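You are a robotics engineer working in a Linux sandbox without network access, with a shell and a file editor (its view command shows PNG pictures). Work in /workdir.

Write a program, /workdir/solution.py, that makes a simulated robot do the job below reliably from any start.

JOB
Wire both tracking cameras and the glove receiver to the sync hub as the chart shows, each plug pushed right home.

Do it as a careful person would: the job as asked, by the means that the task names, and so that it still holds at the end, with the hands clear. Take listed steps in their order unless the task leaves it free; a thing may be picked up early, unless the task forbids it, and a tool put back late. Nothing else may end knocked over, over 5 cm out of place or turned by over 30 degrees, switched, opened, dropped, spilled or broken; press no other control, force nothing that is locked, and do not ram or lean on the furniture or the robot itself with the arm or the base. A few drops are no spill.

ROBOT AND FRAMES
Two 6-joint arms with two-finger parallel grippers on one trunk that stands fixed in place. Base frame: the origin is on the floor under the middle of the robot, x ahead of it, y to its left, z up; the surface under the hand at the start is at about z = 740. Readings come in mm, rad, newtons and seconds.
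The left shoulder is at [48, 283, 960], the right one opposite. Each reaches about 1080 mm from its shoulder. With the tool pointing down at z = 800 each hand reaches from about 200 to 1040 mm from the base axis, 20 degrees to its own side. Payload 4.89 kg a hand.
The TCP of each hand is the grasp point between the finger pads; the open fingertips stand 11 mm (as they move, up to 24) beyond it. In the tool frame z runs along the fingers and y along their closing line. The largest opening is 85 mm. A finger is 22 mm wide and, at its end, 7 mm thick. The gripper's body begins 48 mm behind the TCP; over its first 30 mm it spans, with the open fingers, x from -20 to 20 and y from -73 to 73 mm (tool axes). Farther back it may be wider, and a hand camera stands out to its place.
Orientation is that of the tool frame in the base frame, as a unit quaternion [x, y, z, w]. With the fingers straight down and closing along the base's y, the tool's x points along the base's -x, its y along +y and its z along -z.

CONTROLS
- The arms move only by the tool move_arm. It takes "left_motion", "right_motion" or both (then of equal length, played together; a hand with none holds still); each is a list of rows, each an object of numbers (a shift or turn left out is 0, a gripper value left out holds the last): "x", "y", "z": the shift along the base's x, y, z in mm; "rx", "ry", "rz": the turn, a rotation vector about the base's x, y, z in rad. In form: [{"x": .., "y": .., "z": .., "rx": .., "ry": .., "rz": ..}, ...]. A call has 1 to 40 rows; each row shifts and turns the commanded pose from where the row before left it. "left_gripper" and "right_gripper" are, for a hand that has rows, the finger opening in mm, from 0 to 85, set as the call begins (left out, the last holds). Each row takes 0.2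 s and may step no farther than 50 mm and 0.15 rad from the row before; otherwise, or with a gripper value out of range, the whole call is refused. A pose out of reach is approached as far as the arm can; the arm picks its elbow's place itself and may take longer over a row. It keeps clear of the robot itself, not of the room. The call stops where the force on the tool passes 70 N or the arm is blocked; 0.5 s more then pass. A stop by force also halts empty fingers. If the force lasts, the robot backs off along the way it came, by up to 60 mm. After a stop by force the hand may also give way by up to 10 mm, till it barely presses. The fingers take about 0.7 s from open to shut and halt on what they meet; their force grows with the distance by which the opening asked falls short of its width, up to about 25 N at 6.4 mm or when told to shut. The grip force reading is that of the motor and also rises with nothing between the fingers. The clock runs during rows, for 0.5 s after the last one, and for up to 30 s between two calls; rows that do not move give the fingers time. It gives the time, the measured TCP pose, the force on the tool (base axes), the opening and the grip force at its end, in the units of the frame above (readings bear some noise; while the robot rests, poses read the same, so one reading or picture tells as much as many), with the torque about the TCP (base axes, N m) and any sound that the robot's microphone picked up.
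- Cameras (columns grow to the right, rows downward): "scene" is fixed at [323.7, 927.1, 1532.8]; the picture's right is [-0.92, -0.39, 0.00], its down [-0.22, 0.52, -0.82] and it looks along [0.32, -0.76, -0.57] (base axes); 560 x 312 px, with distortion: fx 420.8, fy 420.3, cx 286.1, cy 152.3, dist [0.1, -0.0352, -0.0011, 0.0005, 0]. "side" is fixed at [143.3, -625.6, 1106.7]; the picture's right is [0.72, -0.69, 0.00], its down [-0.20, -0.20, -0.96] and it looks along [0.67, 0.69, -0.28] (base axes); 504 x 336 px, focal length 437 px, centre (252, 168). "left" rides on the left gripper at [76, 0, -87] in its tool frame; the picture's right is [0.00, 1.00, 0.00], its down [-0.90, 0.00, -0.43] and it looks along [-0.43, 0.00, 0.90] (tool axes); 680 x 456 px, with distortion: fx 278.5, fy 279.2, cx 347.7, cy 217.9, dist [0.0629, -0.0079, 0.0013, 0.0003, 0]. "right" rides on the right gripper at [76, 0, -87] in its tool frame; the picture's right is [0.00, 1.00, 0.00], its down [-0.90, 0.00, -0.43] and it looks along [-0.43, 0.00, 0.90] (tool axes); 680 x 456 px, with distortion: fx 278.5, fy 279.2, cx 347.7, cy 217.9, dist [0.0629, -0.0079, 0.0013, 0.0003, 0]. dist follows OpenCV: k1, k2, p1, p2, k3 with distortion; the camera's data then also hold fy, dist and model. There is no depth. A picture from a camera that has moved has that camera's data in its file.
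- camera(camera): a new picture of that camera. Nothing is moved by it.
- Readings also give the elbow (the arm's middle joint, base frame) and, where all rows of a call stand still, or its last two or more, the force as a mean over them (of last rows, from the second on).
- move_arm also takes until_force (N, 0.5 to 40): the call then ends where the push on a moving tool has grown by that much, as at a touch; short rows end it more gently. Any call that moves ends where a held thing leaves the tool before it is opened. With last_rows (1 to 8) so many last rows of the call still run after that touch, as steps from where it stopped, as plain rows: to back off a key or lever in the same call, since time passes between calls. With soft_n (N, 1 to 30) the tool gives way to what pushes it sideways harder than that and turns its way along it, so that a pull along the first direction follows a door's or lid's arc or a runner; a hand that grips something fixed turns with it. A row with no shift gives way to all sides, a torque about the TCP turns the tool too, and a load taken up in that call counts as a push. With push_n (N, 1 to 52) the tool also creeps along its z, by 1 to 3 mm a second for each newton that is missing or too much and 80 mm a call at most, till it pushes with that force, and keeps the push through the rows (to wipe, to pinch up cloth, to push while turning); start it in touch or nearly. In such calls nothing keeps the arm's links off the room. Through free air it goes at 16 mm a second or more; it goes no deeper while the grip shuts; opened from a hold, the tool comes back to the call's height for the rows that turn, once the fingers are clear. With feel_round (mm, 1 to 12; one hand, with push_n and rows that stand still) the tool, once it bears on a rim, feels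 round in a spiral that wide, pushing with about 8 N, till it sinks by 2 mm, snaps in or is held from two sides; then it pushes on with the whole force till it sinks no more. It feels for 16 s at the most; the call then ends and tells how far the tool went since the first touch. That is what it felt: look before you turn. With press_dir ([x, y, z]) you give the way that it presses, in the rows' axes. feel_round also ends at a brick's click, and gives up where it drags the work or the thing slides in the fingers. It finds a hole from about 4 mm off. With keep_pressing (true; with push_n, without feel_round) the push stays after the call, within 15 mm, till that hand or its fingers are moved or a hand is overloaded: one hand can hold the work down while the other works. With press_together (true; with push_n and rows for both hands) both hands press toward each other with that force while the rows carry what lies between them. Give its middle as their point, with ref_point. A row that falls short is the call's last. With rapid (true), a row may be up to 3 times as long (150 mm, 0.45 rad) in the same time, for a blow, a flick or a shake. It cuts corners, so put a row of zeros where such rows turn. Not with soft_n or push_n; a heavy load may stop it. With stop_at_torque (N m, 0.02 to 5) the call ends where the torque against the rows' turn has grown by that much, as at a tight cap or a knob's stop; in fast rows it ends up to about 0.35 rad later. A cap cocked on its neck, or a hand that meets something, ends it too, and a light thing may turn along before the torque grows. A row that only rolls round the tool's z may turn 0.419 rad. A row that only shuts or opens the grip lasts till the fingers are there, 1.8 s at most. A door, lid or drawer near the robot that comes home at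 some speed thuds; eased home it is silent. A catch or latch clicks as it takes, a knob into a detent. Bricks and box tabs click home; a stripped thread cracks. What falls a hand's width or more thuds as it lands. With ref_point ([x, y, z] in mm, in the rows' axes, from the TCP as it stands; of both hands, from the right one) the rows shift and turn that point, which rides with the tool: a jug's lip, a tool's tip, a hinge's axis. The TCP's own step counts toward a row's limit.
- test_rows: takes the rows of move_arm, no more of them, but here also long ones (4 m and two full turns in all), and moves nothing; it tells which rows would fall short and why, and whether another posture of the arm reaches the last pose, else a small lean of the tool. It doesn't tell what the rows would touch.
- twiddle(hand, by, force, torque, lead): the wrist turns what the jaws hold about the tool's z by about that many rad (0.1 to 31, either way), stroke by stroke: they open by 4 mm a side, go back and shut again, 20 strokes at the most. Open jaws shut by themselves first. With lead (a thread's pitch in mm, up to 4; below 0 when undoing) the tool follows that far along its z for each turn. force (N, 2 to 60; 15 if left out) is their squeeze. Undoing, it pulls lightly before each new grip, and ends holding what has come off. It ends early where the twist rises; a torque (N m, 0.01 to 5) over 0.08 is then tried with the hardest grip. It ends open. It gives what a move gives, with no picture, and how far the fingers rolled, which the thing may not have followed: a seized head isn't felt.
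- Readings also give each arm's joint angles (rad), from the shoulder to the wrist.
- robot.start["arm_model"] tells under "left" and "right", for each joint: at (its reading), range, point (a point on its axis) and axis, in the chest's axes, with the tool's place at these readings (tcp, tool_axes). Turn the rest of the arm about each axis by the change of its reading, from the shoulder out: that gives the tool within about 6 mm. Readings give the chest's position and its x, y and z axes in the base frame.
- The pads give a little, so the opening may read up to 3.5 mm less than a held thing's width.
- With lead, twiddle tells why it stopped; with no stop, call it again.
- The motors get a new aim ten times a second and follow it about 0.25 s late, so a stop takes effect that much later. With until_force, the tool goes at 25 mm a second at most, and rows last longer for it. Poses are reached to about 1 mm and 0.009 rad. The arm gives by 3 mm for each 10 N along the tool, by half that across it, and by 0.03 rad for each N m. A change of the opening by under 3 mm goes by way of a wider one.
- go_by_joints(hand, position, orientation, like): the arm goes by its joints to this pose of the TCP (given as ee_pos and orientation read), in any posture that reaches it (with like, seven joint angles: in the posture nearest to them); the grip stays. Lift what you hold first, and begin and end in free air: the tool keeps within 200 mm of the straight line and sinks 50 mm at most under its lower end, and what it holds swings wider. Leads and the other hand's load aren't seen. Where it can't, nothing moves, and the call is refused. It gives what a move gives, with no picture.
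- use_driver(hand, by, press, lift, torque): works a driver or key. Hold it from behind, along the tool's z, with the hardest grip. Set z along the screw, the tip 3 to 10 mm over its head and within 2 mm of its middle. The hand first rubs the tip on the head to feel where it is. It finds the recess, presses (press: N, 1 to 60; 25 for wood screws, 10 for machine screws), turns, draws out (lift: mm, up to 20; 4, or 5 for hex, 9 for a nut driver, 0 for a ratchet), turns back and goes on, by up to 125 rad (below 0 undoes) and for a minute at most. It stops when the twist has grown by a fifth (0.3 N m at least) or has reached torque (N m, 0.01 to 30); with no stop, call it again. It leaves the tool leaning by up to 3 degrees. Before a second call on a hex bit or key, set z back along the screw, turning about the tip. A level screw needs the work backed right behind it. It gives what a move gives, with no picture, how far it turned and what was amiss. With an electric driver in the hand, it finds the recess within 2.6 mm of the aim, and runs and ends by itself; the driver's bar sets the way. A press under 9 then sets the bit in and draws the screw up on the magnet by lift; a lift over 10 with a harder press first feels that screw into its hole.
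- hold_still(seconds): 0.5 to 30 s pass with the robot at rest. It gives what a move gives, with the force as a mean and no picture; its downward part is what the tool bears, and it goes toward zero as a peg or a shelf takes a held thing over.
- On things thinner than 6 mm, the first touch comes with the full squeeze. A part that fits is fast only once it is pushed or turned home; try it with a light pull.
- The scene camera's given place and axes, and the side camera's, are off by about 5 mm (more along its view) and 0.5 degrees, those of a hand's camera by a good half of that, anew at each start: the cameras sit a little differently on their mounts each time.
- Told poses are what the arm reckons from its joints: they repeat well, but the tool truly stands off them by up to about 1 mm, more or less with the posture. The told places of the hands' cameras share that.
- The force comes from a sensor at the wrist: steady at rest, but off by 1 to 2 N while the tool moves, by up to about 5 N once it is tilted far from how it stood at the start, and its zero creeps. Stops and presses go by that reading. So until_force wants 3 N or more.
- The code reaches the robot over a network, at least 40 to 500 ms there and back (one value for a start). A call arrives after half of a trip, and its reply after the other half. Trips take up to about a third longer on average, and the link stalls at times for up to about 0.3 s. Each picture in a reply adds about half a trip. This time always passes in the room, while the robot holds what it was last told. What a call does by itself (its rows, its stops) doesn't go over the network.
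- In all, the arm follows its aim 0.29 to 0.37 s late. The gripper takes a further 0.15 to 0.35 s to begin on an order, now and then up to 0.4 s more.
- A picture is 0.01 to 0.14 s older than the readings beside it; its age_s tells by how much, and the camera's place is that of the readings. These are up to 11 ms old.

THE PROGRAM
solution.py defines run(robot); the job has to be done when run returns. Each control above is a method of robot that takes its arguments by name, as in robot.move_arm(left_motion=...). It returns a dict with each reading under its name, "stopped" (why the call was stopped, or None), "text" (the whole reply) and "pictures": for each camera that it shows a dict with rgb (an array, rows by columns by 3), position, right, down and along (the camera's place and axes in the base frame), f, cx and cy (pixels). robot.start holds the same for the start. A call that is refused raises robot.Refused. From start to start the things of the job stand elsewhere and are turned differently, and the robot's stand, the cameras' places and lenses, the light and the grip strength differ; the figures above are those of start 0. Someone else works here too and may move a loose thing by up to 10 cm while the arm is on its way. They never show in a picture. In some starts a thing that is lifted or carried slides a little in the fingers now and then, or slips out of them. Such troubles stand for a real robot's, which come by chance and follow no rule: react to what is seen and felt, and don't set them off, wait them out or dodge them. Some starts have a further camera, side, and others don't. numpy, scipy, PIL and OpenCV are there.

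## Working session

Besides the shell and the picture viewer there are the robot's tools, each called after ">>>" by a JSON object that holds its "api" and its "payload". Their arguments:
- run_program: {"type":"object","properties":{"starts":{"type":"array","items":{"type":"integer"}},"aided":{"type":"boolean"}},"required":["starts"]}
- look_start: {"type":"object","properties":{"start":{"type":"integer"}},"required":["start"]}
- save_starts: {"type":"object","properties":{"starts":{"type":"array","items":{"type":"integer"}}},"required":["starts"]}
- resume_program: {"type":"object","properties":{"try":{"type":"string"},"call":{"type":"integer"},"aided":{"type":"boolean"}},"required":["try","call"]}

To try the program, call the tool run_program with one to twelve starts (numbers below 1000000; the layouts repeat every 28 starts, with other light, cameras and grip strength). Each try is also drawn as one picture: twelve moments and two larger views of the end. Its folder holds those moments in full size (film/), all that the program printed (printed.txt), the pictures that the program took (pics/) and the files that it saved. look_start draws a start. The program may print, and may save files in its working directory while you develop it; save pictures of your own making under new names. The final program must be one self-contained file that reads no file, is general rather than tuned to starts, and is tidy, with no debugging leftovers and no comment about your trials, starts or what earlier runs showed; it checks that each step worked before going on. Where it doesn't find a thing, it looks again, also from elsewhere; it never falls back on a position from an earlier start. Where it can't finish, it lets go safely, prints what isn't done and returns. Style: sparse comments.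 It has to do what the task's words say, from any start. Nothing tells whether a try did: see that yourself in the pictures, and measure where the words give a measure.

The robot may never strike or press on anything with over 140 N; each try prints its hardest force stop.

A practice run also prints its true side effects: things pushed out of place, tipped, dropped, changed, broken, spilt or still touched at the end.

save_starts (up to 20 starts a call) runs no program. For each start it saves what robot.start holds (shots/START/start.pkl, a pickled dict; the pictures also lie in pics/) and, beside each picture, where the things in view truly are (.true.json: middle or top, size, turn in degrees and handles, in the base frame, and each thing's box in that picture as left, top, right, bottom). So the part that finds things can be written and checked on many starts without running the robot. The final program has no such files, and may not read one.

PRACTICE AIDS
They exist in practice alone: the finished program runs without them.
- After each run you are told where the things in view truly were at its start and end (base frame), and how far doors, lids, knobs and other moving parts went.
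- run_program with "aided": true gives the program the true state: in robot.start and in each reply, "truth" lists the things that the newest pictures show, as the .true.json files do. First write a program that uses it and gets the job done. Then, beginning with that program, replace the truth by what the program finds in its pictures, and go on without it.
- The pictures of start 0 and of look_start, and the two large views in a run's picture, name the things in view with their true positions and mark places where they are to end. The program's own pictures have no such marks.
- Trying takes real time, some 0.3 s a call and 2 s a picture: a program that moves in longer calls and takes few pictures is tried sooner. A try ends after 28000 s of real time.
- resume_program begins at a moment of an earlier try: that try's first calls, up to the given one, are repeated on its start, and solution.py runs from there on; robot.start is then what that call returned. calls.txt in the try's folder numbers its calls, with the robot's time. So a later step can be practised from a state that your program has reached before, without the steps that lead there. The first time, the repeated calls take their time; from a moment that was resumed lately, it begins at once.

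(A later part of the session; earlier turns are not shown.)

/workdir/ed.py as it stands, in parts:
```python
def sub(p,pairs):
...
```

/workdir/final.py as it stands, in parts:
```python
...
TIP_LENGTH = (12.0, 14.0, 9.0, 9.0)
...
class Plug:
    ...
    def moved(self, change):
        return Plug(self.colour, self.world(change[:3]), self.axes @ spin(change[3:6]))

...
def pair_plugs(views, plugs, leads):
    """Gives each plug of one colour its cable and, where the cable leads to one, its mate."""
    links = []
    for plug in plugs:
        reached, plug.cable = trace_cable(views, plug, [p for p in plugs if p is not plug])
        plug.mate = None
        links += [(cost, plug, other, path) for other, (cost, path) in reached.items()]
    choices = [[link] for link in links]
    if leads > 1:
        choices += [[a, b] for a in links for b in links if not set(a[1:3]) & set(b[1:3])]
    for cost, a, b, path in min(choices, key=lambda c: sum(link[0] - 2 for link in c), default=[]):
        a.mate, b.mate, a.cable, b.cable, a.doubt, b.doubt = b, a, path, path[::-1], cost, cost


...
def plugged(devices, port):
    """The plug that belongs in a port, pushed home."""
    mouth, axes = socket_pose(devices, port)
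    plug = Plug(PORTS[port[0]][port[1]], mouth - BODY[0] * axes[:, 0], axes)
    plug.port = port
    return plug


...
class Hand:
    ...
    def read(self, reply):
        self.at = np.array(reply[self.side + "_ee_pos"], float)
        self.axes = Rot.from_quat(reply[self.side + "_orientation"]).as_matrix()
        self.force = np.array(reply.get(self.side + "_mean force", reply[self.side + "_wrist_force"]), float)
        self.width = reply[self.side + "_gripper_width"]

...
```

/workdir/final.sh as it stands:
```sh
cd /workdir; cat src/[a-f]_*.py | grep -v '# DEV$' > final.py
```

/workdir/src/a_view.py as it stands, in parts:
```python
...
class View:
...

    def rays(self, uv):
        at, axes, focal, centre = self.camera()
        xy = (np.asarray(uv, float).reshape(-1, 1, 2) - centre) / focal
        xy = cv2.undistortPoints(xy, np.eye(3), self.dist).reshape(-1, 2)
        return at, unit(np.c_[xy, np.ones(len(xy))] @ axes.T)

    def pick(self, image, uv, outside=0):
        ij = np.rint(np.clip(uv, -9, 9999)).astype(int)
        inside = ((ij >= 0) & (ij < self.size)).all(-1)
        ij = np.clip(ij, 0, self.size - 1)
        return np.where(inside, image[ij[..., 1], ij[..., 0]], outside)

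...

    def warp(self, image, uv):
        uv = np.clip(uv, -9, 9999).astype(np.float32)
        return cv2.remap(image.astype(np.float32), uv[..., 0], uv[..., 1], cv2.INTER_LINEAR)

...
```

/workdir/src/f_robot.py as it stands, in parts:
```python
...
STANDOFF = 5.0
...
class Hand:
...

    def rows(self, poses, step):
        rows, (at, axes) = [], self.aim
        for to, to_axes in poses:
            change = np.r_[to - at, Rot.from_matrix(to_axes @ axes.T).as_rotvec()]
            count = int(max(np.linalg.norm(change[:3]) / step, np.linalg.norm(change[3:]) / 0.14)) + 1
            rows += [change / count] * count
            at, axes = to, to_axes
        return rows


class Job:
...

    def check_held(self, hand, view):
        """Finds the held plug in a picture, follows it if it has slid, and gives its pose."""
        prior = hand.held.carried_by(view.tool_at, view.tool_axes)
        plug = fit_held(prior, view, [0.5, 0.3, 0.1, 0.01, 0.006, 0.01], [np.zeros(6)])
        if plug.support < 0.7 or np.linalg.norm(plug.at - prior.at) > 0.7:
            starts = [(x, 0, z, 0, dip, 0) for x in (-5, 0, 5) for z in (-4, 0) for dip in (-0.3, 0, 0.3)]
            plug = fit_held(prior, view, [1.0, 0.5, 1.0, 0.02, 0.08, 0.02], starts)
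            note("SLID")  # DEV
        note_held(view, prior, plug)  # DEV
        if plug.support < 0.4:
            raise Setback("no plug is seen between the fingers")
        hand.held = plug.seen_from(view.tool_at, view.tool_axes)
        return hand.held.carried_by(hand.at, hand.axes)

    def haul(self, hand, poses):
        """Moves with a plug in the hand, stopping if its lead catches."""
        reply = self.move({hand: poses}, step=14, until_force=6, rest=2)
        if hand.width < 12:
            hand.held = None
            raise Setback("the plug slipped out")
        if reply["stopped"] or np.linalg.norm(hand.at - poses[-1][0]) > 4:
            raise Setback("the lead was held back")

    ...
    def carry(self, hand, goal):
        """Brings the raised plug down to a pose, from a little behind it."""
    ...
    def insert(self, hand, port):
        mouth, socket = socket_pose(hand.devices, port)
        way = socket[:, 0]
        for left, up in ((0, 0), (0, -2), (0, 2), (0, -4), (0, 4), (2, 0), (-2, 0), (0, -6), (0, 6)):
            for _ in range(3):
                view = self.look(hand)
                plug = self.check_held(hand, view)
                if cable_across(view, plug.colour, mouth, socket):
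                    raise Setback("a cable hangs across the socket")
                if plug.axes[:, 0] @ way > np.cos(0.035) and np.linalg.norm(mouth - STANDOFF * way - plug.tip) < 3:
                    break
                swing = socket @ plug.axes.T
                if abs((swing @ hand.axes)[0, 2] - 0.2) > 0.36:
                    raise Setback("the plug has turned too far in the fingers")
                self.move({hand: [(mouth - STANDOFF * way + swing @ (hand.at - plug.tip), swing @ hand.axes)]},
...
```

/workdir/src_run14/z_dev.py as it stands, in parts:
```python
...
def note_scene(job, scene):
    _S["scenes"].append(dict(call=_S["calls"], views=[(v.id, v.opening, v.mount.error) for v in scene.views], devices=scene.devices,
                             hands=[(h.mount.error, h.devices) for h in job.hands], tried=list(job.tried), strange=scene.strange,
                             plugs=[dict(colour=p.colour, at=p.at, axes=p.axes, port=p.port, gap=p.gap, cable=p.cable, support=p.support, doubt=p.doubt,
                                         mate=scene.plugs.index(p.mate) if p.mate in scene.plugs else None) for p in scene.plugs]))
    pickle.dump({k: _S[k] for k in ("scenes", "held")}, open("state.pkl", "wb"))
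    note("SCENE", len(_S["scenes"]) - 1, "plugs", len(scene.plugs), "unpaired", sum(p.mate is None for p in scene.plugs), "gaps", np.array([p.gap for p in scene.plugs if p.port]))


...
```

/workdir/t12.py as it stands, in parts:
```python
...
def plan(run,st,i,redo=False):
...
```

>>> {"api": "run_program", "payload": {"starts": [57,58,60,61,64,65,68,71,76,80,91,106]}}

```text
start 57: the program ran to its end; ended at 1052 s after 554 calls; force stops 0; side effects: none; picture: runs/014_start57/film.png
truly, at the start (base frame, mm): blue data lead middle [755.0, 372.0, 743.0]; blue plug middle [858.0, 333.0, 747.0], turned -124.0 degrees; blue plug middle [828.0, 290.0, 747.0], turned -124.0 degrees; yellow sync lead middle [752.0, 176.0, 743.0]; yellow plug middle [846.0, 234.0, 747.0], turned -72.0 degrees; yellow plug middle [862.0, 184.0, 747.0], turned -72.0 degrees; red power lead middle [735.0, 68.0, 743.0]; red plug middle [824.0, 128.0, 747.0], turned -69.0 degrees; red plug middle [842.0, 79.0, 747.0], turned -68.0 degrees; blue data lead middle [654.0, -5.0, 744.0]; blue plug middle [760.0, 28.0, 748.0], turned -87.0 degrees; blue plug middle [762.0, -28.0, 747.0], turned -88.0 degrees; yellow sync lead middle [753.0, -62.0, 743.0]; yellow plug middle [866.0, -52.0, 747.0], turned -105.0 degrees; yellow plug middle [852.0, -102.0, 747.0], turned -105.0 degrees; red power lead middle [724.0, -234.0, 743.0]
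truly, at the end (base frame, mm): blue data lead middle [783.0, 211.0, 758.0]; blue plug middle [885.0, 281.0, 770.0], turned -90.0 degrees; blue plug middle [885.0, 143.0, 770.0], turned -90.0 degrees; yellow sync lead middle [783.0, 177.0, 755.0]; yellow plug middle [885.0, 245.0, 770.0], turned -90.0 degrees; yellow plug middle [886.0, 107.0, 770.0], turned -90.0 degrees; red power lead middle [783.0, 139.0, 756.0]; red plug middle [883.0, 209.0, 770.0], turned -89.0 degrees; red plug middle [883.0, 71.0, 770.0], turned -90.0 degrees; blue data lead middle [788.0, -63.0, 757.0]; blue plug middle [885.0, 35.0, 770.0], turned -90.0 degrees; blue plug middle [885.0, -139.0, 770.0], turned -90.0 degrees; yellow sync lead middle [789.0, -84.0, 756.0]; yellow plug middle [885.0, -1.0, 770.0], turned -90.0 degrees; yellow plug middle [885.0, -175.0, 770.0], turned -90.0 degrees; red power lead middle [787.0, -123.0, 758.0]
Looking again: a cable runs between the fingers.
Looking again: a cable runs between the fingers.
Looking again: a cable runs between the fingers.
All seven leads are plugged in.
{'SCENE': 21, 'MOVE': 5, 'STEP': 15, 'SETBACK:a cable runs between the fingers': 3, 'SNAP': 14} real 1470s 269 MB

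start 58: the program ran to its end; ended at 1229 s after 545 calls; force stops 0; side effects: none; picture: runs/014_start58/film.png
truly, at the start (base frame, mm): blue data lead middle [731.0, 316.0, 743.0]; blue plug middle [836.0, 285.0, 747.0], turned -120.0 degrees; blue plug middle [811.0, 240.0, 747.0], turned -120.0 degrees; yellow sync lead middle [620.0, 69.0, 743.0]; yellow plug middle [728.0, 94.0, 747.0], turned -90.0 degrees; yellow plug middle [727.0, 42.0, 748.0], turned -90.0 degrees; red power lead middle [749.0, 50.0, 743.0]; red plug middle [843.0, 103.0, 747.0], turned -75.0 degrees; red plug middle [857.0, 53.0, 747.0], turned -75.0 degrees; blue data lead middle [761.0, -101.0, 743.0]; blue plug middle [850.0, -32.0, 747.0], turned -66.0 degrees; blue plug middle [866.0, -81.0, 747.0], turned -63.0 degrees; yellow sync lead middle [687.0, -171.0, 744.0]; yellow plug middle [790.0, -134.0, 749.0], turned -86.0 degrees; yellow plug middle [799.0, -189.0, 747.0], turned -85.0 degrees; red power lead middle [625.0, -282.0, 743.0]
truly, at the end (base frame, mm): blue data lead middle [783.0, 162.0, 756.0]; blue plug middle [885.0, 231.0, 770.0], turned -90.0 degrees; blue plug middle [885.0, 93.0, 770.0], turned -90.0 degrees; yellow sync lead middle [783.0, 126.0, 756.0]; yellow plug middle [885.0, 195.0, 770.0], turned -90.0 degrees; yellow plug middle [885.0, 57.0, 770.0], turned -90.0 degrees; red power lead middle [783.0, 90.0, 755.0]; red plug middle [883.0, 159.0, 770.0], turned -90.0 degrees; red plug middle [883.0, 21.0, 770.0], turned -90.0 degrees; blue data lead middle [787.0, -101.0, 756.0]; blue plug middle [885.0, -15.0, 770.0], turned -90.0 degrees; blue plug middle [885.0, -189.0, 770.0], turned -90.0 degrees; yellow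 sync lead middle [787.0, -141.0, 755.0]; yellow plug middle [885.0, -52.0, 770.0], turned -89.0 degrees; yellow plug middle [885.0, -225.0, 770.0], turned -90.0 degrees; red power lead middle [787.0, -174.0, 757.0]
Looking again: a cable runs between the fingers.
Looking again: the lead was held back.
All seven leads are plugged in.
{'SCENE': 21, 'MOVE': 3, 'SETBACK:a cable runs between the fingers': 1, 'STEP': 15, 'SNAP': 14, 'DRAG': 2, 'SETBACK:the lead was held back': 1} real 1761s 281 MB

start 60: the program ran to its end; ended at 1226 s after 618 calls; force stops 0; side effects: none; picture: runs/014_start60/film.png
truly, at the start (base frame, mm): blue data lead middle [575.0, 241.0, 740.0]; blue plug middle [684.0, 255.0, 747.0], turned -96.0 degrees; blue plug middle [678.0, 203.0, 748.0], turned -96.0 degrees; yellow sync lead middle [674.0, 202.0, 743.0]; yellow plug middle [778.0, 214.0, 747.0], turned -116.0 degrees; yellow plug middle [755.0, 167.0, 747.0], turned -116.0 degrees; red power lead middle [746.0, 98.0, 743.0]; red plug middle [841.0, 150.0, 747.0], turned -75.0 degrees; red plug middle [854.0, 99.0, 747.0], turned -75.0 degrees; blue data lead middle [695.0, -38.0, 743.0]; blue plug middle [788.0, 20.0, 747.0], turned -72.0 degrees; blue plug middle [805.0, -29.0, 747.0], turned -72.0 degrees; yellow sync lead middle [733.0, -106.0, 743.0]; yellow plug middle [839.0, -75.0, 747.0], turned -87.0 degrees; yellow plug middle [841.0, -127.0, 747.0], turned -87.0 degrees; red power lead middle [700.0, -188.0, 743.0]
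truly, at the end (base frame, mm): blue data lead middle [783.0, 211.0, 757.0]; blue plug middle [885.0, 281.0, 770.0], turned -90.0 degrees; blue plug middle [885.0, 143.0, 770.0], turned -90.0 degrees; yellow sync lead middle [787.0, 173.0, 757.0]; yellow plug middle [885.0, 245.0, 770.0], turned -90.0 degrees; yellow plug middle [886.0, 107.0, 770.0], turned -90.0 degrees; red power lead middle [783.0, 136.0, 757.0]; red plug middle [883.0, 209.0, 770.0], turned -90.0 degrees; red plug middle [883.0, 71.0, 770.0], turned -90.0 degrees; blue data lead middle [787.0, -52.0, 758.0]; blue plug middle [885.0, 35.0, 770.0], turned -90.0 degrees; blue plug middle [885.0, -139.0, 770.0], turned -90.0 degrees; yellow sync lead middle [789.0, -96.0, 756.0]; yellow plug middle [885.0, -1.0, 770.0], turned -90.0 degrees; yellow plug middle [885.0, -175.0, 770.0], turned -90.0 degrees; red power lead middle [788.0, -115.0, 757.0]
All seven leads are plugged in.
{'SCENE': 23, 'MOVE': 8, 'STEP': 14, 'SNAP': 14} real 1723s 294 MB

start 61: the program ran to its end; ended at 1060 s after 519 calls; force stops 0; side effects: none; picture: runs/014_start61/film.png
truly, at the start (base frame, mm): blue data lead middle [733.0, 415.0, 743.0]; blue plug middle [841.0, 398.0, 747.0], turned -112.0 degrees; blue plug middle [822.0, 350.0, 747.0], turned -112.0 degrees; yellow sync lead middle [746.0, 254.0, 743.0]; yellow plug middle [856.0, 259.0, 747.0], turned -101.0 degrees; yellow plug middle [846.0, 208.0, 747.0], turned -101.0 degrees; red power lead middle [721.0, 138.0, 743.0]; red plug middle [826.0, 162.0, 747.0], turned -91.0 degrees; red plug middle [826.0, 110.0, 747.0], turned -92.0 degrees; blue data lead middle [666.0, 54.0, 744.0]; blue plug middle [770.0, 100.0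, 747.0], turned -82.0 degrees; blue plug middle [774.0, 27.0, 748.0], turned -86.0 degrees; yellow sync lead middle [708.0, -15.0, 744.0]; yellow plug middle [817.0, -25.0, 747.0], turned -109.0 degrees; yellow plug middle [803.0, -75.0, 747.0], turned -110.0 degrees; red power lead middle [765.0, -60.0, 743.0]
truly, at the end (base frame, mm): blue data lead middle [783.0, 261.0, 757.0]; blue plug middle [885.0, 331.0, 770.0], turned -90.0 degrees; blue plug middle [885.0, 193.0, 770.0], turned -90.0 degrees; yellow sync lead middle [783.0, 226.0, 755.0]; yellow plug middle [885.0, 295.0, 770.0], turned -90.0 degrees; yellow plug middle [885.0, 157.0, 770.0], turned -90.0 degrees; red power lead middle [783.0, 191.0, 756.0]; red plug middle [883.0, 259.0, 770.0], turned -90.0 degrees; red plug middle [883.0, 121.0, 770.0], turned -91.0 degrees; blue data lead middle [787.0, -2.0, 758.0]; blue plug middle [885.0, 85.0, 770.0], turned -90.0 degrees; blue plug middle [885.0, -89.0, 770.0], turned -90.0 degrees; yellow sync lead middle [788.0, -46.0, 756.0]; yellow plug middle [885.0, 49.0, 770.0], turned -90.0 degrees; yellow plug middle [885.0, -125.0, 770.0], turned -90.0 degrees; red power lead middle [788.0, -65.0, 755.0]
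All seven leads are plugged in.
{'SCENE': 19, 'MOVE': 4, 'STEP': 14, 'SNAP': 14} real 1392s 275 MB

start 64: the program ran to its end; ended at 815 s after 462 calls; force stops 0; side effects: none; picture: runs/014_start64/film.png
truly, at the start (base frame, mm): blue data lead middle [739.0, 381.0, 743.0]; blue plug middle [849.0, 372.0, 747.0], turned -108.0 degrees; blue plug middle [832.0, 322.0, 747.0], turned -108.0 degrees; yellow sync lead middle [662.0, 187.0, 744.0]; yellow plug middle [766.0, 222.0, 747.0], turned -85.0 degrees; yellow plug middle [772.0, 170.0, 748.0], turned -85.0 degrees; red power lead middle [766.0, 168.0, 743.0]; red plug middle [874.0, 159.0, 747.0], turned -109.0 degrees; red plug middle [857.0, 109.0, 747.0], turned -108.0 degrees; blue data lead middle [711.0, -7.0, 743.0]; blue plug middle [818.0, 20.0, 747.0], turned -90.0 degrees; blue plug middle [818.0, -32.0, 747.0], turned -90.0 degrees; yellow sync lead middle [645.0, -91.0, 743.0]; yellow plug middle [754.0, -75.0, 747.0], turned -95.0 degrees; yellow plug middle [749.0, -127.0, 747.0], turned -95.0 degrees; red power lead middle [698.0, -248.0, 743.0]
truly, at the end (base frame, mm): blue data lead middle [783.0, 212.0, 756.0]; blue plug middle [885.0, 281.0, 770.0], turned -90.0 degrees; blue plug middle [885.0, 143.0, 770.0], turned -90.0 degrees; yellow sync lead middle [783.0, 176.0, 756.0]; yellow plug middle [885.0, 245.0, 770.0], turned -90.0 degrees; yellow plug middle [885.0, 107.0, 770.0], turned -90.0 degrees; red power lead middle [783.0, 140.0, 755.0]; red plug middle [883.0, 209.0, 770.0], turned -90.0 degrees; red plug middle [883.0, 71.0, 770.0], turned -90.0 degrees; blue data lead middle [787.0, -52.0, 755.0]; blue plug middle [885.0, 35.0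, 770.0], turned -90.0 degrees; blue plug middle [885.0, -139.0, 770.0], turned -90.0 degrees; yellow sync lead middle [787.0, -88.0, 756.0]; yellow plug middle [885.0, -1.0, 770.0], turned -90.0 degrees; yellow plug middle [885.0, -175.0, 770.0], turned -90.0 degrees; red power lead middle [787.0, -124.0, 756.0]
All seven leads are plugged in.
{'SCENE': 17, 'MOVE': 2, 'STEP': 14, 'SNAP': 14} real 1112s 286 MB

start 65: the program ran to its end; ended at 913 s after 484 calls; force stops 0; side effects: none; picture: runs/014_start65/film.png
truly, at the start (base frame, mm): blue data lead middle [813.0, 339.0, 743.0]; blue plug middle [919.0, 375.0, 747.0], turned -84.0 degrees; blue plug middle [919.0, 323.0, 747.0], turned -83.0 degrees; yellow sync lead middle [721.0, 294.0, 743.0]; yellow plug middle [824.0, 261.0, 747.0], turned -122.0 degrees; yellow plug middle [808.0, 227.0, 747.0], turned -115.0 degrees; red power lead middle [763.0, 92.0, 743.0]; red plug middle [868.0, 119.0, 747.0], turned -90.0 degrees; red plug middle [868.0, 67.0, 747.0], turned -90.0 degrees; blue data lead middle [684.0, 11.0, 743.0]; blue plug middle [790.0, 39.0, 747.0], turned -88.0 degrees; blue plug middle [792.0, -13.0, 747.0], turned -88.0 degrees; yellow sync lead middle [705.0, -93.0, 743.0]; yellow plug middle [812.0, -69.0, 747.0], turned -91.0 degrees; yellow plug middle [812.0, -121.0, 747.0], turned -91.0 degrees; red power lead middle [695.0, -169.0, 743.0]
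truly, at the end (base frame, mm): blue data lead middle [783.0, 211.0, 757.0]; blue plug middle [885.0, 281.0, 770.0], turned -90.0 degrees; blue plug middle [885.0, 143.0, 770.0], turned -90.0 degrees; yellow sync lead middle [783.0, 175.0, 755.0]; yellow plug middle [886.0, 245.0, 770.0], turned -90.0 degrees; yellow plug middle [886.0, 107.0, 770.0], turned -90.0 degrees; red power lead middle [783.0, 141.0, 756.0]; red plug middle [883.0, 209.0, 769.0], turned -90.0 degrees; red plug middle [883.0, 71.0, 770.0], turned -90.0 degrees; blue data lead middle [787.0, -52.0, 757.0]; blue plug middle [885.0, 35.0, 769.0], turned -90.0 degrees; blue plug middle [885.0, -139.0, 770.0], turned -90.0 degrees; yellow sync lead middle [789.0, -96.0, 756.0]; yellow plug middle [886.0, -1.0, 770.0], turned -90.0 degrees; yellow plug middle [885.0, -175.0, 770.0], turned -90.0 degrees; red power lead middle [788.0, -115.0, 757.0]
All seven leads are plugged in.
{'SCENE': 18, 'MOVE': 2, 'STEP': 14, 'SNAP': 14, 'BLOCKED': 1, 'DRAG': 1} real 1296s 268 MB

start 68: the program ran to its end; ended at 1067 s after 565 calls; force stops 0; side effects: none; picture: runs/014_start68/film.png
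truly, at the start (base frame, mm): blue data lead middle [796.0, 410.0, 743.0]; blue plug middle [906.0, 404.0, 747.0], turned -107.0 degrees; blue plug middle [891.0, 354.0, 747.0], turned -107.0 degrees; yellow sync lead middle [702.0, 217.0, 743.0]; yellow plug middle [812.0, 221.0, 747.0], turned -101.0 degrees; yellow plug middle [802.0, 170.0, 747.0], turned -101.0 degrees; red power lead middle [767.0, 118.0, 743.0]; red plug middle [873.0, 137.0, 747.0], turned -94.0 degrees; red plug middle [870.0, 85.0, 747.0], turned -94.0 degrees; blue data lead middle [691.0, -37.0, 744.0]; blue plug middle [786.0, 21.0, 747.0], turned -71.0 degrees; blue plug middle [797.0, -25.0, 748.0], turned -68.0 degrees; yellow sync lead middle [698.0, -91.0, 744.0]; yellow plug middle [808.0, -72.0, 747.0], turned -93.0 degrees; yellow plug middle [802.0, -121.0, 748.0], turned -91.0 degrees; red power lead middle [765.0, -99.0, 745.0]
truly, at the end (base frame, mm): blue data lead middle [783.0, 211.0, 756.0]; blue plug middle [885.0, 281.0, 770.0], turned -90.0 degrees; blue plug middle [885.0, 143.0, 770.0], turned -90.0 degrees; yellow sync lead middle [783.0, 176.0, 756.0]; yellow plug middle [885.0, 245.0, 770.0], turned -90.0 degrees; yellow plug middle [886.0, 107.0, 770.0], turned -90.0 degrees; red power lead middle [783.0, 139.0, 755.0]; red plug middle [883.0, 209.0, 770.0], turned -90.0 degrees; red plug middle [883.0, 71.0, 770.0], turned -90.0 degrees; blue data lead middle [787.0, -56.0, 757.0]; blue plug middle [885.0, 35.0, 770.0], turned -90.0 degrees; blue plug middle [885.0, -139.0, 770.0], turned -90.0 degrees; yellow sync lead middle [789.0, -94.0, 756.0]; yellow plug middle [885.0, -1.0, 770.0], turned -90.0 degrees; yellow plug middle [885.0, -175.0, 770.0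], turned -90.0 degrees; red power lead middle [789.0, -114.0, 754.0]
All seven leads are plugged in.
{'SCENE': 22, 'MOVE': 4, 'STEP': 14, 'SNAP': 14, 'BLOCKED': 2, 'DRAG': 3} real 1596s 268 MB

start 71: the program ran to its end; ended at 976 s after 560 calls; force stops 0; side effects: none; picture: runs/014_start71/film.png
truly, at the start (base frame, mm): blue data lead middle [833.0, 346.0, 743.0]; blue plug middle [939.0, 379.0, 747.0], turned -86.0 degrees; blue plug middle [939.0, 327.0, 747.0], turned -86.0 degrees; yellow sync lead middle [754.0, 296.0, 743.0]; yellow plug middle [864.0, 275.0, 747.0], turned -111.0 degrees; yellow plug middle [841.0, 231.0, 747.0], turned -115.0 degrees; red power lead middle [752.0, 71.0, 743.0]; red plug middle [831.0, 146.0, 747.0], turned -60.0 degrees; red plug middle [855.0, 100.0, 747.0], turned -60.0 degrees; blue data lead middle [736.0, 3.0, 744.0]; blue plug middle [836.0, 36.0, 747.0], turned -85.0 degrees; blue plug middle [848.0, -1.0, 747.0], turned -80.0 degrees; yellow sync lead middle [651.0, -42.0, 744.0]; yellow plug middle [752.0, -1.0, 748.0], turned -82.0 degrees; yellow plug middle [762.0, -56.0, 747.0], turned -85.0 degrees; red power lead middle [590.0, -163.0, 742.0]
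truly, at the end (base frame, mm): blue data lead middle [783.0, 211.0, 756.0]; blue plug middle [885.0, 281.0, 770.0], turned -90.0 degrees; blue plug middle [885.0, 143.0, 770.0], turned -90.0 degrees; yellow sync lead middle [783.0, 176.0, 756.0]; yellow plug middle [885.0, 245.0, 770.0], turned -90.0 degrees; yellow plug middle [885.0, 107.0, 770.0], turned -90.0 degrees; red power lead middle [783.0, 139.0, 754.0]; red plug middle [883.0, 209.0, 769.0], turned -90.0 degrees; red plug middle [883.0, 71.0, 769.0], turned -90.0 degrees; blue data lead middle [789.0, -61.0, 755.0]; blue plug middle [885.0, 35.0, 770.0], turned -90.0 degrees; blue plug middle [885.0, -139.0, 770.0], turned -90.0 degrees; yellow sync lead middle [788.0, -81.0, 756.0]; yellow plug middle [885.0, -1.0, 770.0], turned -90.0 degrees; yellow plug middle [885.0, -175.0, 770.0], turned -91.0 degrees; red power lead middle [787.0, -123.0, 757.0]
All seven leads are plugged in.
{'SCENE': 21, 'MOVE': 5, 'STEP': 14, 'SNAP': 14, 'MISS': 2, 'BLOCKED': 1, 'DRAG': 1} real 1461s 268 MB

start 76: the program ran to its end; ended at 1333 s after 650 calls; force stops 0; side effects: none; picture: runs/014_start76/film.png
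truly, at the start (base frame, mm): blue data lead middle [819.0, 454.0, 743.0]; blue plug middle [928.0, 465.0, 747.0], turned -98.0 degrees; blue plug middle [921.0, 414.0, 747.0], turned -98.0 degrees; yellow sync lead middle [747.0, 361.0, 743.0]; yellow plug middle [852.0, 326.0, 747.0], turned -122.0 degrees; yellow plug middle [824.0, 281.0, 747.0], turned -122.0 degrees; red power lead middle [708.0, 166.0, 743.0]; red plug middle [805.0, 213.0, 747.0], turned -78.0 degrees; red plug middle [816.0, 162.0, 747.0], turned -78.0 degrees; blue data lead middle [725.0, 77.0, 743.0]; blue plug middle [828.0, 116.0, 747.0], turned -82.0 degrees; blue plug middle [835.0, 65.0, 747.0], turned -82.0 degrees; yellow sync lead middle [654.0, -49.0, 743.0]; yellow plug middle [749.0, 9.0, 747.0], turned -72.0 degrees; yellow plug middle [765.0, -40.0, 747.0], turned -72.0 degrees; red power lead middle [758.0, -17.0, 746.0]
truly, at the end (base frame, mm): blue data lead middle [783.0, 312.0, 757.0]; blue plug middle [885.0, 381.0, 770.0], turned -90.0 degrees; blue plug middle [885.0, 243.0, 770.0], turned -90.0 degrees; yellow sync lead middle [783.0, 276.0, 756.0]; yellow plug middle [885.0, 345.0, 770.0], turned -90.0 degrees; yellow plug middle [885.0, 207.0, 770.0], turned -90.0 degrees; red power lead middle [783.0, 239.0, 755.0]; red plug middle [883.0, 309.0, 770.0], turned -90.0 degrees; red plug middle [883.0, 171.0, 770.0], turned -90.0 degrees; blue data lead middle [788.0, 48.0, 755.0]; blue plug middle [885.0, 135.0, 770.0], turned -90.0 degrees; blue plug middle [885.0, -39.0, 770.0], turned -90.0 degrees; yellow sync lead middle [787.0, 8.0, 757.0]; yellow plug middle [885.0, 99.0, 770.0], turned -90.0 degrees; yellow plug middle [886.0, -75.0, 770.0], turned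 -90.0 degrees; red power lead middle [792.0, -13.0, 759.0]
Looking again: the fingers met something on the way in.
All seven leads are plugged in.
{'SCENE': 25, 'MOVE': 9, 'SETBACK:the fingers met something on the way in': 1, 'STEP': 14, 'SNAP': 14, 'BLOCKED': 1, 'DRAG': 1} real 1973s 286 MB

start 80: the program ran to its end; ended at 1148 s after 553 calls; force stops 0; side effects: none; picture: runs/014_start80/film.png
truly, at the start (base frame, mm): blue data lead middle [670.0, 311.0, 743.0]; blue plug middle [783.0, 323.0, 747.0], turned -93.0 degrees; blue plug middle [769.0, 277.0, 747.0], turned -94.0 degrees; yellow sync lead middle [706.0, 233.0, 743.0]; yellow plug middle [815.0, 223.0, 747.0], turned -108.0 degrees; yellow plug middle [800.0, 174.0, 747.0], turned -112.0 degrees; red power lead middle [727.0, 100.0, 743.0]; red plug middle [834.0, 119.0, 747.0], turned -94.0 degrees; red plug middle [830.0, 67.0, 747.0], turned -94.0 degrees; blue data lead middle [733.0, -16.0, 743.0]; blue plug middle [839.0, 15.0, 747.0], turned -86.0 degrees; blue plug middle [840.0, -30.0, 747.0], turned -87.0 degrees; yellow sync lead middle [711.0, -91.0, 743.0]; yellow plug middle [821.0, -90.0, 747.0], turned -103.0 degrees; yellow plug middle [811.0, -138.0, 747.0], turned -105.0 degrees; red power lead middle [669.0, -213.0, 743.0]
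truly, at the end (base frame, mm): blue data lead middle [783.0, 212.0, 755.0]; blue plug middle [885.0, 281.0, 770.0], turned -90.0 degrees; blue plug middle [885.0, 143.0, 770.0], turned -90.0 degrees; yellow sync lead middle [783.0, 178.0, 756.0]; yellow plug middle [885.0, 245.0, 770.0], turned -90.0 degrees; yellow plug middle [885.0, 107.0, 770.0], turned -90.0 degrees; red power lead middle [783.0, 140.0, 756.0]; red plug middle [883.0, 209.0, 770.0], turned -90.0 degrees; red plug middle [883.0, 71.0, 770.0], turned -90.0 degrees; blue data lead middle [787.0, -52.0, 756.0]; blue plug middle [885.0, 35.0, 770.0], turned -90.0 degrees; blue plug middle [885.0, -139.0, 770.0], turned -90.0 degrees; yellow sync lead middle [787.0, -89.0, 755.0]; yellow plug middle [885.0, -1.0, 770.0], turned -90.0 degrees; yellow plug middle [885.0, -175.0, 770.0], turned -90.0 degrees; red power lead middle [787.0, -123.0, 757.0]
All seven leads are plugged in.
{'SCENE': 21, 'MOVE': 5, 'STEP': 14, 'SNAP': 14, 'DRAG': 1} real 1576s 288 MB

start 91: the program ran to its end; ended at 1076 s after 605 calls; force stops 0; side effects: none; picture: runs/014_start91/film.png
truly, at the start (base frame, mm): blue data lead middle [715.0, 335.0, 743.0]; blue plug middle [818.0, 375.0, 747.0], turned -82.0 degrees; blue plug middle [824.0, 324.0, 747.0], turned -82.0 degrees; yellow sync lead middle [697.0, 240.0, 743.0]; yellow plug middle [807.0, 232.0, 747.0], turned -108.0 degrees; yellow plug middle [791.0, 182.0, 747.0], turned -108.0 degrees; red power lead middle [744.0, 58.0, 743.0]; red plug middle [832.0, 122.0, 747.0], turned -69.0 degrees; red plug middle [849.0, 76.0, 747.0], turned -66.0 degrees; blue data lead middle [731.0, -1.0, 744.0]; blue plug middle [839.0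, -14.0, 747.0], turned -107.0 degrees; blue plug middle [832.0, -35.0, 747.0], turned -96.0 degrees; yellow sync lead middle [692.0, -70.0, 743.0]; yellow plug middle [803.0, -71.0, 747.0], turned -104.0 degrees; yellow plug middle [790.0, -121.0, 747.0], turned -104.0 degrees; red power lead middle [772.0, -273.0, 743.0]
truly, at the end (base frame, mm): blue data lead middle [783.0, 211.0, 757.0]; blue plug middle [885.0, 281.0, 770.0], turned -90.0 degrees; blue plug middle [885.0, 143.0, 770.0], turned -90.0 degrees; yellow sync lead middle [783.0, 174.0, 755.0]; yellow plug middle [885.0, 245.0, 770.0], turned -90.0 degrees; yellow plug middle [885.0, 107.0, 770.0], turned -90.0 degrees; red power lead middle [783.0, 140.0, 756.0]; red plug middle [883.0, 209.0, 770.0], turned -90.0 degrees; red plug middle [883.0, 71.0, 770.0], turned -90.0 degrees; blue data lead middle [788.0, -48.0, 756.0]; blue plug middle [885.0, 35.0, 770.0], turned -90.0 degrees; blue plug middle [885.0, -139.0, 770.0], turned -90.0 degrees; yellow sync lead middle [787.0, -87.0, 756.0]; yellow plug middle [885.0, -1.0, 770.0], turned -90.0 degrees; yellow plug middle [885.0, -175.0, 770.0], turned -90.0 degrees; red power lead middle [791.0, -137.0, 757.0]
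All seven leads are plugged in.
{'SCENE': 23, 'MOVE': 6, 'STEP': 14, 'SNAP': 14, 'PUSH HOME': 1, 'DRAG': 1} real 1588s 268 MB

start 106: the program ran to its end; ended at 1205 s after 588 calls; force stops 0; side effects: none; picture: runs/014_start106/film.png
truly, at the start (base frame, mm): blue data lead middle [817.0, 357.0, 743.0]; blue plug middle [924.0, 378.0, 747.0], turned -92.0 degrees; blue plug middle [922.0, 326.0, 747.0], turned -92.0 degrees; yellow sync lead middle [671.0, 244.0, 743.0]; yellow plug middle [781.0, 237.0, 747.0], turned -107.0 degrees; yellow plug middle [766.0, 187.0, 747.0], turned -107.0 degrees; red power lead middle [757.0, 67.0, 743.0]; red plug middle [844.0, 135.0, 747.0], turned -65.0 degrees; red plug middle [862.0, 86.0, 747.0], turned -66.0 degrees; blue data lead middle [710.0, -25.0, 757.0]; blue plug middle [817.0, -37.0, 748.0], turned 178.0 degrees; blue plug middle [809.0, -54.0, 747.0], turned -28.0 degrees; yellow sync lead middle [700.0, -155.0, 743.0]; yellow plug middle [786.0, -85.0, 747.0], turned -65.0 degrees; yellow plug middle [808.0, -132.0, 747.0], turned -65.0 degrees; red power lead middle [642.0, -183.0, 744.0]
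truly, at the end (base frame, mm): blue data lead middle [783.0, 211.0, 757.0]; blue plug middle [885.0, 281.0, 770.0], turned -90.0 degrees; blue plug middle [885.0, 143.0, 770.0], turned -90.0 degrees; yellow sync lead middle [783.0, 176.0, 755.0]; yellow plug middle [886.0, 245.0, 770.0], turned -90.0 degrees; yellow plug middle [886.0, 107.0, 770.0], turned -90.0 degrees; red power lead middle [783.0, 140.0, 756.0]; red plug middle [883.0, 209.0, 770.0], turned -90.0 degrees; red plug middle [883.0, 71.0, 770.0], turned -90.0 degrees; blue data lead middle [788.0, -55.0, 758.0]; blue plug middle [885.0, 35.0, 770.0], turned -90.0 degrees; blue plug middle [885.0, -139.0, 770.0], turned -90.0 degrees; yellow sync lead middle [788.0, -86.0, 754.0]; yellow plug middle [885.0, -1.0, 770.0], turned -90.0 degrees; yellow plug middle [885.0, -175.0, 770.0], turned -90.0 degrees; red power lead middle [787.0, -124.0, 757.0]
All seven leads are plugged in.
{'SCENE': 23, 'MOVE': 5, 'STEP': 14, 'SNAP': 14, 'BLOCKED': 2, 'DRAG': 3} real 1693s 268 MB
```

```bash
cd /workdir && OMP_NUM_THREADS=1 python fin.py 14; grep -B3 -A3 MISS runs/014_start71/log.txt | grep -E "fit|entered" | sed -E 's/  */ /g' | cut -c1-130; grep -B1 "PUSH" runs/014_start91/log.txt | sed -E 's/  */ /g' | cut -c1-150; python - <<'E'
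import glob,re,numpy as np
np.set_printoptions(precision=1,suppress=True)
for f in sorted(glob.glob('runs/009_*/log.txt')+glob.glob('runs/014_*/log.txt')):
    E=np.array([[float(x) for x in re.findall(r'-?[\d.]+',l.split('entered')[1])] for l in open(f) if 'entered' in l])
    if E[:,1].max()>6: print(f[5:16],'F',np.sort(E[:,1])[-4:],'side',E[:,3:5].mean(0))
E
```

```text
57 14 maxgap 1.0 maxyaw 1 links 7 snap 14 pop 0 other []
58 14 maxgap 0.8 maxyaw 2 links 7 snap 14 pop 0 other []
60 14 maxgap 0.7 maxyaw 1 links 7 snap 14 pop 0 other []
61 14 maxgap 0.3 maxyaw 1 links 7 snap 14 pop 0 other []
64 14 maxgap 0.8 maxyaw 1 links 7 snap 14 pop 0 other []
65 14 maxgap 0.7 maxyaw 0 links 7 snap 14 pop 0 other []
68 14 maxgap 0.6 maxyaw 1 links 7 snap 14 pop 0 other []
71 14 maxgap 1.3 maxyaw 1 links 7 snap 14 pop 0 other []
76 14 maxgap 0.7 maxyaw 1 links 7 snap 14 pop 0 other []
80 14 maxgap 0.3 maxyaw 1 links 7 snap 14 pop 0 other []
91 14 maxgap 0.1 maxyaw 1 links 7 snap 14 pop 0 other []
106 14 maxgap 0.4 maxyaw 1 links 7 snap 14 pop 0 other []
[311 693s] fit 40 (150, 'left') d [ 0.24 -0.1 -0. ] [ 0.03 0.09 -0.11] in tool [-2.45 0.24 19.62] 0.85
[312 696s] entered -1.15 20.44 side [-1.15 0.28 0.62] [-20.44 1.94 6.6 ]
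[314 699s] fit 41 (151, 'left') d [ 0.47 -0.01 0.01] [0.05 0.02 0.13] in tool [-2.92 0.22 19.68] 0.94
[315 702s] entered -1.55 20.54 side [-1.55 -0.1 0.3 ] [-20.54 1.59 4.68]
[317 705s] fit 42 (152, 'left') d [ 0.05 0.03 -0.01] [0. 0.07 0.04] in tool [-2.98 0.26 19.69] 0.97
[330 697s] SCENE 11 plugs 14 unpaired 0 gaps [ 0.34 -0.63 0.12 -0.3 -0.61 -0.01 -0.5 ]
[330 697s] PUSH HOME ('left camera', 0) 0.34
009_start24 F [4.9 5.2 6.5 7.6] side [-0. -0.]
009_start25 F [5.  5.5 6.4 7. ] side [-0.  -0.1]
009_start28 F [4.8 4.9 5.9 6.2] side [ 0.  -0.2]
009_start39 F [5.  5.3 5.6 6.4] side [ 0.3 -0.1]
009_start54 F [5.5 7.7 8.1 8.1] side [ 0.1 -0.1]
009_start63 F [6.2 6.9 7.  7.1] side [-0.1 -0.2]
009_start66 F [5.8 6.1 6.4 6.9] side [-0.1 -0.2]
009_start74 F [4.6 5.8 6.3 6.8] side [-0.1 -0.2]
014_start58 F [5.9 6.2 7.2 7.6] side [-0.1 -0.1]
014_start61 F [4.8 5.7 5.9 6.2] side [-0.1 -0.2]
014_start65 F [5.5 5.6 6.2 6.4] side [ 0.1 -0.4]
014_start68 F [6.2 6.9 6.9 7.8] side [ 0.  -0.1]
014_start71 F [ 8.1  9.5 20.4 20.5] side [0.  0.2]
014_start76 F [4.7 5.  5.  6.1] side [ 0.1 -0.2]
014_start80 F [5.7 6.  6.2 6.7] side [-0.1 -0.2]
014_start91 F [5.1 5.6 5.7 6.1] side [-0.1 -0.2]
```

```bash
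cd /workdir && sh final.sh && python - <<'E'
import ast,re,collections,builtins
s=open('final.py').read(); t=ast.parse(s)
words=collections.Counter(re.findall(r'[A-Za-z_]\w*',s))
defs=[n.name for n in ast.walk(t) if isinstance(n,(ast.FunctionDef,ast.ClassDef))]
print('unused defs',[d for d in defs if words[d]<2])
loads={n.id for n in ast.walk(t) if isinstance(n,ast.Name) and isinstance(n.ctx,ast.Load)}
stores={n.id for n in ast.walk(t) if isinstance(n,ast.Name) and not isinstance(n.ctx,ast.Load)}|{a.arg for a in ast.walk(t) if isinstance(a,ast.arg)}|{(a.asname or a.name) for a in ast.walk(t) if isinstance(a,ast.alias)}
print('never loaded',stores-loads); print('undefined',loads-stores-set(defs)-set(dir(builtins)))
al={n.attr for n in ast.walk(t) if isinstance(n,ast.Attribute) and isinstance(n.ctx,ast.Load)}
print('attrs only stored',{n.attr for n in ast.walk(t) if isinstance(n,ast.Attribute) and isinstance(n.ctx,ast.Store)}-al)
for f in ast.walk(t):
    if isinstance(f,ast.FunctionDef):
        l={n.id for n in ast.walk(f) if isinstance(n,ast.Name) and isinstance(n.ctx,ast.Load)}
        u=({n.id for n in ast.walk(f) if isinstance(n,ast.Name) and isinstance(n.ctx,ast.Store)}|{a.arg for a in f.args.args})-l-{'_'}
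        if u: print(f.name,u)
print(len(s.splitlines()),'long',[i+1 for i,l in enumerate(s.splitlines()) if len(l)>120])
E
grep -n "#" final.py | cut -c1-150; grep -n "doubt" final.py | cut -c1-150 | head -5; grep -n "open(\|note\|pickle" final.py; awk 'length>120' final.py
```

```text
unused defs ['rays']
never loaded {'SPREAD', '_'}
undefined {'trouble'}
attrs only stored {'doubt'}
warp {'self'}
check_held {'self'}
1630 long [637, 1202, 1521]
43:# ---------------------------------------------------------------- pictures
163:# ---------------------------------------------------------------- devices
172:# The chart: each lead runs from a device's port to a hub port, both counted from the left.
332:# ---------------------------------------------------------------- plugs
497:# ---------------------------------------------------------------- leads
730:# ---------------------------------------------------------------- planning
879:            # A cable is brushed away only if the finger's side meets it, not its end.
908:    # A cable that is brushed back stays behind the fingers; one brushed aside has to be let back clear of the nose.
1074:                # A lead that is drawn far takes along the loose ones that it touches.
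1151:            # A lead springs back if its ends lie close side by side but far apart lengthwise.
1215:# ---------------------------------------------------------------- the robot
356:        self.support = self.gap = self.doubt = 0.0
666:        a.mate, b.mate, a.cable, b.cable, a.doubt, b.doubt = b, a, path, path[::-1], cost, cost
707:            a.mate, b.mate, a.doubt, b.doubt = b, a, 2.0, 2.0
1001:def hindrance(plug, rigid, slack, doubt=0.0):
1007:    nearness = np.clip((17 + doubt - gap) / (12 + 2 * doubt), 0, 1)
        cost = (cost[:, None] + bending).ravel() + 1.2 - fit + np.where(ends[:, 2] < floor, 0.3, 0.003 * (ends[:, 2] - floor))
                kept = [-max(0, back - (40 if tied else 10)), side * np.exp(-k / 45) * (1.4 if side * away > 0 else 0.3), 0]
            self.carry(hand, plugged(hand.devices, goal.port).moved([-STANDOFF - TIP_LENGTH[plug.colour], 0, 0, 0, 0, 0]))
```

```bash
cd /workdir && python - <<'E'
from ed import sub
sub('src/a_view.py',[(('    def rays(','    def pick('),''),('    def warp(self, image, uv):','    @staticmethod\n    def warp(image, uv):')])
sub('src/c_plugs.py',[('self.gap = self.doubt = 0.0','self.gap = 0.0')])
sub('src/d_leads.py',[
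('    for cost, a, b, path in min(choices','    for _, a, b, path in min(choices'),
('a.cable, b.cable, a.doubt, b.doubt = b, a, path, path[::-1], cost, cost','a.cable, b.cable = b, a, path, path[::-1]'),
('a.mate, b.mate, a.doubt, b.doubt = b, a, 2.0, 2.0','a.mate, b.mate = b, a'),
('        cost = (cost[:, None] + bending).ravel() + 1.2 - fit + np.where(ends[:, 2] < floor, 0.3, 0.003 * (ends[:, 2] - floor))\n',
 '        cost = (cost[:, None] + bending).ravel() + 1.2 - fit\n        cost += np.where(ends[:, 2] < floor, 0.3, 0.003 * (ends[:, 2] - floor))\n')])
sub('src/e_plan.py',[('''                kept = [-max(0, back - (40 if tied else 10)), side * np.exp(-k / 45) * (1.4 if side * away > 0 else 0.3), 0]
''','''                swing = side * np.exp(-k / 45) * (1.4 if side * away > 0 else 0.3)
                kept = [-max(0, back - (40 if tied else 10)), swing, 0]
''')])
s=open('src/f_robot.py').read()
body=s[s.index('    def check_held('):s.index('    def haul(')]
sub('src/f_robot.py',[(body,''),
('    def rows(self',body.replace('(self, hand, view)','(self, view)').replace('hand.','self.')+'    def rows(self'),
('self.check_held(hand, view)','hand.check_held(view)'),
('''            self.carry(hand, plugged(hand.devices, goal.port).moved([-STANDOFF - TIP_LENGTH[plug.colour], 0, 0, 0, 0, 0]))
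''','''            back = STANDOFF + TIP_LENGTH[plug.colour]
            self.carry(hand, plugged(hand.devices, goal.port).moved([-back, 0, 0, 0, 0, 0]))
''')])
sub('src/z_dev.py',[(' doubt=p.doubt,','')])
E
sh build.sh; OMP_NUM_THREADS=1 python -c "
from t12 import *
plan(9,24,16,True)" | sed 's/  */ /g' | cut -c1-120; sh final.sh; cp final.py solution.py; rm -rf src_run15; cp -r src src_run15; python -c "import solution"; grep -n -A16 "def check_held" solution.py; sed -n '/    def transfer/,$p' solution.py
```

```text
24 16 14 0 6.9 drag [[ 712.35 -145.34 741.54]] [-63.66 -66.69 0. ] 2.077242224791911
 plan 3.4
1257:    def check_held(self, view):
1258-        """Finds the held plug in a picture, follows it if it has slid, and gives its pose."""
1259-        prior = self.held.carried_by(view.tool_at, view.tool_axes)
1260-        plug = fit_held(prior, view, [0.5, 0.3, 0.1, 0.01, 0.006, 0.01], [np.zeros(6)])
1261-        if plug.support < 0.7 or np.linalg.norm(plug.at - prior.at) > 0.7:
1262-            starts = [(x, 0, z, 0, dip, 0) for x in (-5, 0, 5) for z in (-4, 0) for dip in (-0.3, 0, 0.3)]
1263-            plug = fit_held(prior, view, [1.0, 0.5, 1.0, 0.02, 0.08, 0.02], starts)
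1264-        if plug.support < 0.4:
1265-            raise Setback("no plug is seen between the fingers")
1266-        self.held = plug.seen_from(view.tool_at, view.tool_axes)
1267-        return self.held.carried_by(self.at, self.axes)
1268-
1269-    def rows(self, poses, step):
1270-        rows, (at, axes) = [], self.aim
1271-        for to, to_axes in poses:
1272-            change = np.r_[to - at, Rot.from_matrix(to_axes @ axes.T).as_rotvec()]
1273-            count = int(max(np.linalg.norm(change[:3]) / step, np.linalg.norm(change[3:]) / 0.14)) + 1
    def transfer(self, scene, plug, goal, grasp):
        """Takes a plug into a socket or to a place on the table; failing that, lays it back."""
        hand = grasp.hand
        self.pick(plug, grasp)
        self.lift(hand, grasp.out)
        if not goal.port:
            return self.lay_down(hand, goal)
        try:
            back = STANDOFF + TIP_LENGTH[plug.colour]
            self.carry(hand, plugged(hand.devices, goal.port).moved([-back, 0, 0, 0, 0, 0]))
            if self.insert(hand, goal.port):
                self.home[goal.port] = None
        except Misfit:
            self.lay_down(hand, free_place(scene, plug, [hand])[1] or plug, untwist=True)
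            raise
        except Setback:
            if hand.held:
                self.carry(hand, Plug(plug.colour, plug.at + grasp.out + 14 * UP, plug.axes))
            raise

    def push_home(self, plug, grasp):
        self.spent["push", plug.port] += 1
        self.pick(plug, grasp)
        self.push(grasp.hand, plug.port)
        self.home[plug.port] = None

    def drag(self, grasp):
        hand = grasp.hand
        self.tried.append(grasp.way[0])
        self.hover(grasp)
        self.reach_in(grasp)
        self.move({hand: []}, opening=0, rest=3)
        if not 1.5 < hand.width < 5.5:
            raise Setback("the fingers did not shut on the cable alone")
        start = hand.at + 3 * UP
        if self.move({hand: [(start, hand.axes), (start + grasp.out, hand.axes)]}, step=10, until_force=4)["stopped"]:
            back = start - hand.at
            self.move({hand: [(hand.at + unit(back) * min(20, np.linalg.norm(back)), hand.axes)]}, until_force=8)

    def take_stock(self, scene):
        """A plug counts as home if it was felt to go there and has not visibly crept out since."""
        for port, gap in list(self.home.items()):
            plug = scene.in_port(port)
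            if not plug or plug.gap > (2.4 if gap is None else gap + 1.0):
                del self.home[port]
            elif gap is None:
                self.home[port] = plug.gap
        self.plugs = scene.plugs
        self.unfinished = [(a, b) for a, b in CHART if a not in self.home or b not in self.home
                           or scene.in_port(a).mate not in (None, scene.in_port(b))]

    def actions(self, scene):
        """What can be done next, best first, as a grasp and what to do with it."""
        def pushes(limit):
            for p in scene.plugs:
                if p.port and p.port not in self.home and self.spent["push", p.port] < limit:
                    yield plan_grasp(scene, p, self.hands, p, self.tried), partial(self.push_home, p)

        yield from pushes(2)
        for plug, goal, grasp in ranked_steps(scene, self.hands, self.tried):
            if grasp and grasp.cost > 3:
                drag = plan_drag(scene, plug, self.hands, self.tried)
                if drag and drag.cost + 1 + 2 * self.spent["drag", goal.port] < grasp.cost:
                    self.spent["drag", goal.port] += 1
                    yield drag, self.drag
            if grasp and self.spent["clear", goal.port] < 2:
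                clearing = plan_clearing(scene, plug, goal, self.hands, self.tried)
                if clearing:
                    self.spent["clear", goal.port] += 1
                    plug, goal, grasp = clearing
            elif not grasp:
                goal = free_place(scene, plug, self.hands, lambda p: 20 * (not best_hand(self.hands, p, goal, 0.26)))[1]
                grasp = goal and plan_grasp(scene, plug, self.hands, goal, self.tried)
            yield grasp, partial(self.transfer, scene, plug, goal)
            yield plan_drag(scene, plug, self.hands, self.tried), self.drag
        for plug in hidden_mates(scene):
            yield plan_drag(scene, plug, self.hands, self.tried), self.drag
        yield from pushes(6)

    def advance(self, variant):
        """Looks at the table and does the best next step, if any is left."""
        scene = Scene(self.overview(variant), self.devices, self.plugs)
        self.take_stock(scene)
        if not self.unfinished:
            return
        grasp, action = next((choice for choice in self.actions(scene) if choice[0]), (None, None))
        if not grasp:
            raise Setback("no loose plug can be reached")
        try:
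            action(grasp)
        except Setback:
            self.tried.append(grasp.way[0])
            raise
        finally:
            self.withdraw(grasp.hand)

    def work(self):
        variant = fruitless = most = 0
        while self.unfinished and fruitless < PATIENCE:
            try:
                self.advance(variant)
            except (Setback, ValueError, IndexError, self.robot.Refused) as trouble:
                print(f"Looking again: {trouble}.")
                variant += 1
            fruitless, most = 0 if len(self.home) > most else fruitless + 1, max(most, len(self.home))


def run(robot):
    job = Job(robot)
    try:
        job.survey()
        job.work()
        job.move({hand: [job.park(hand)] for hand in job.hands})
    except (Setback, robot.Refused) as trouble:
        print(f"Stopped: {trouble}.")
    for a, b in job.unfinished:
        print(f"Not done: the {COLOUR_NAMES[PORTS[a[0]][a[1]]]} lead from the {a[0]} to the {b[0]}.")
    if not job.unfinished:
        print("All seven leads are plugged in.")
```

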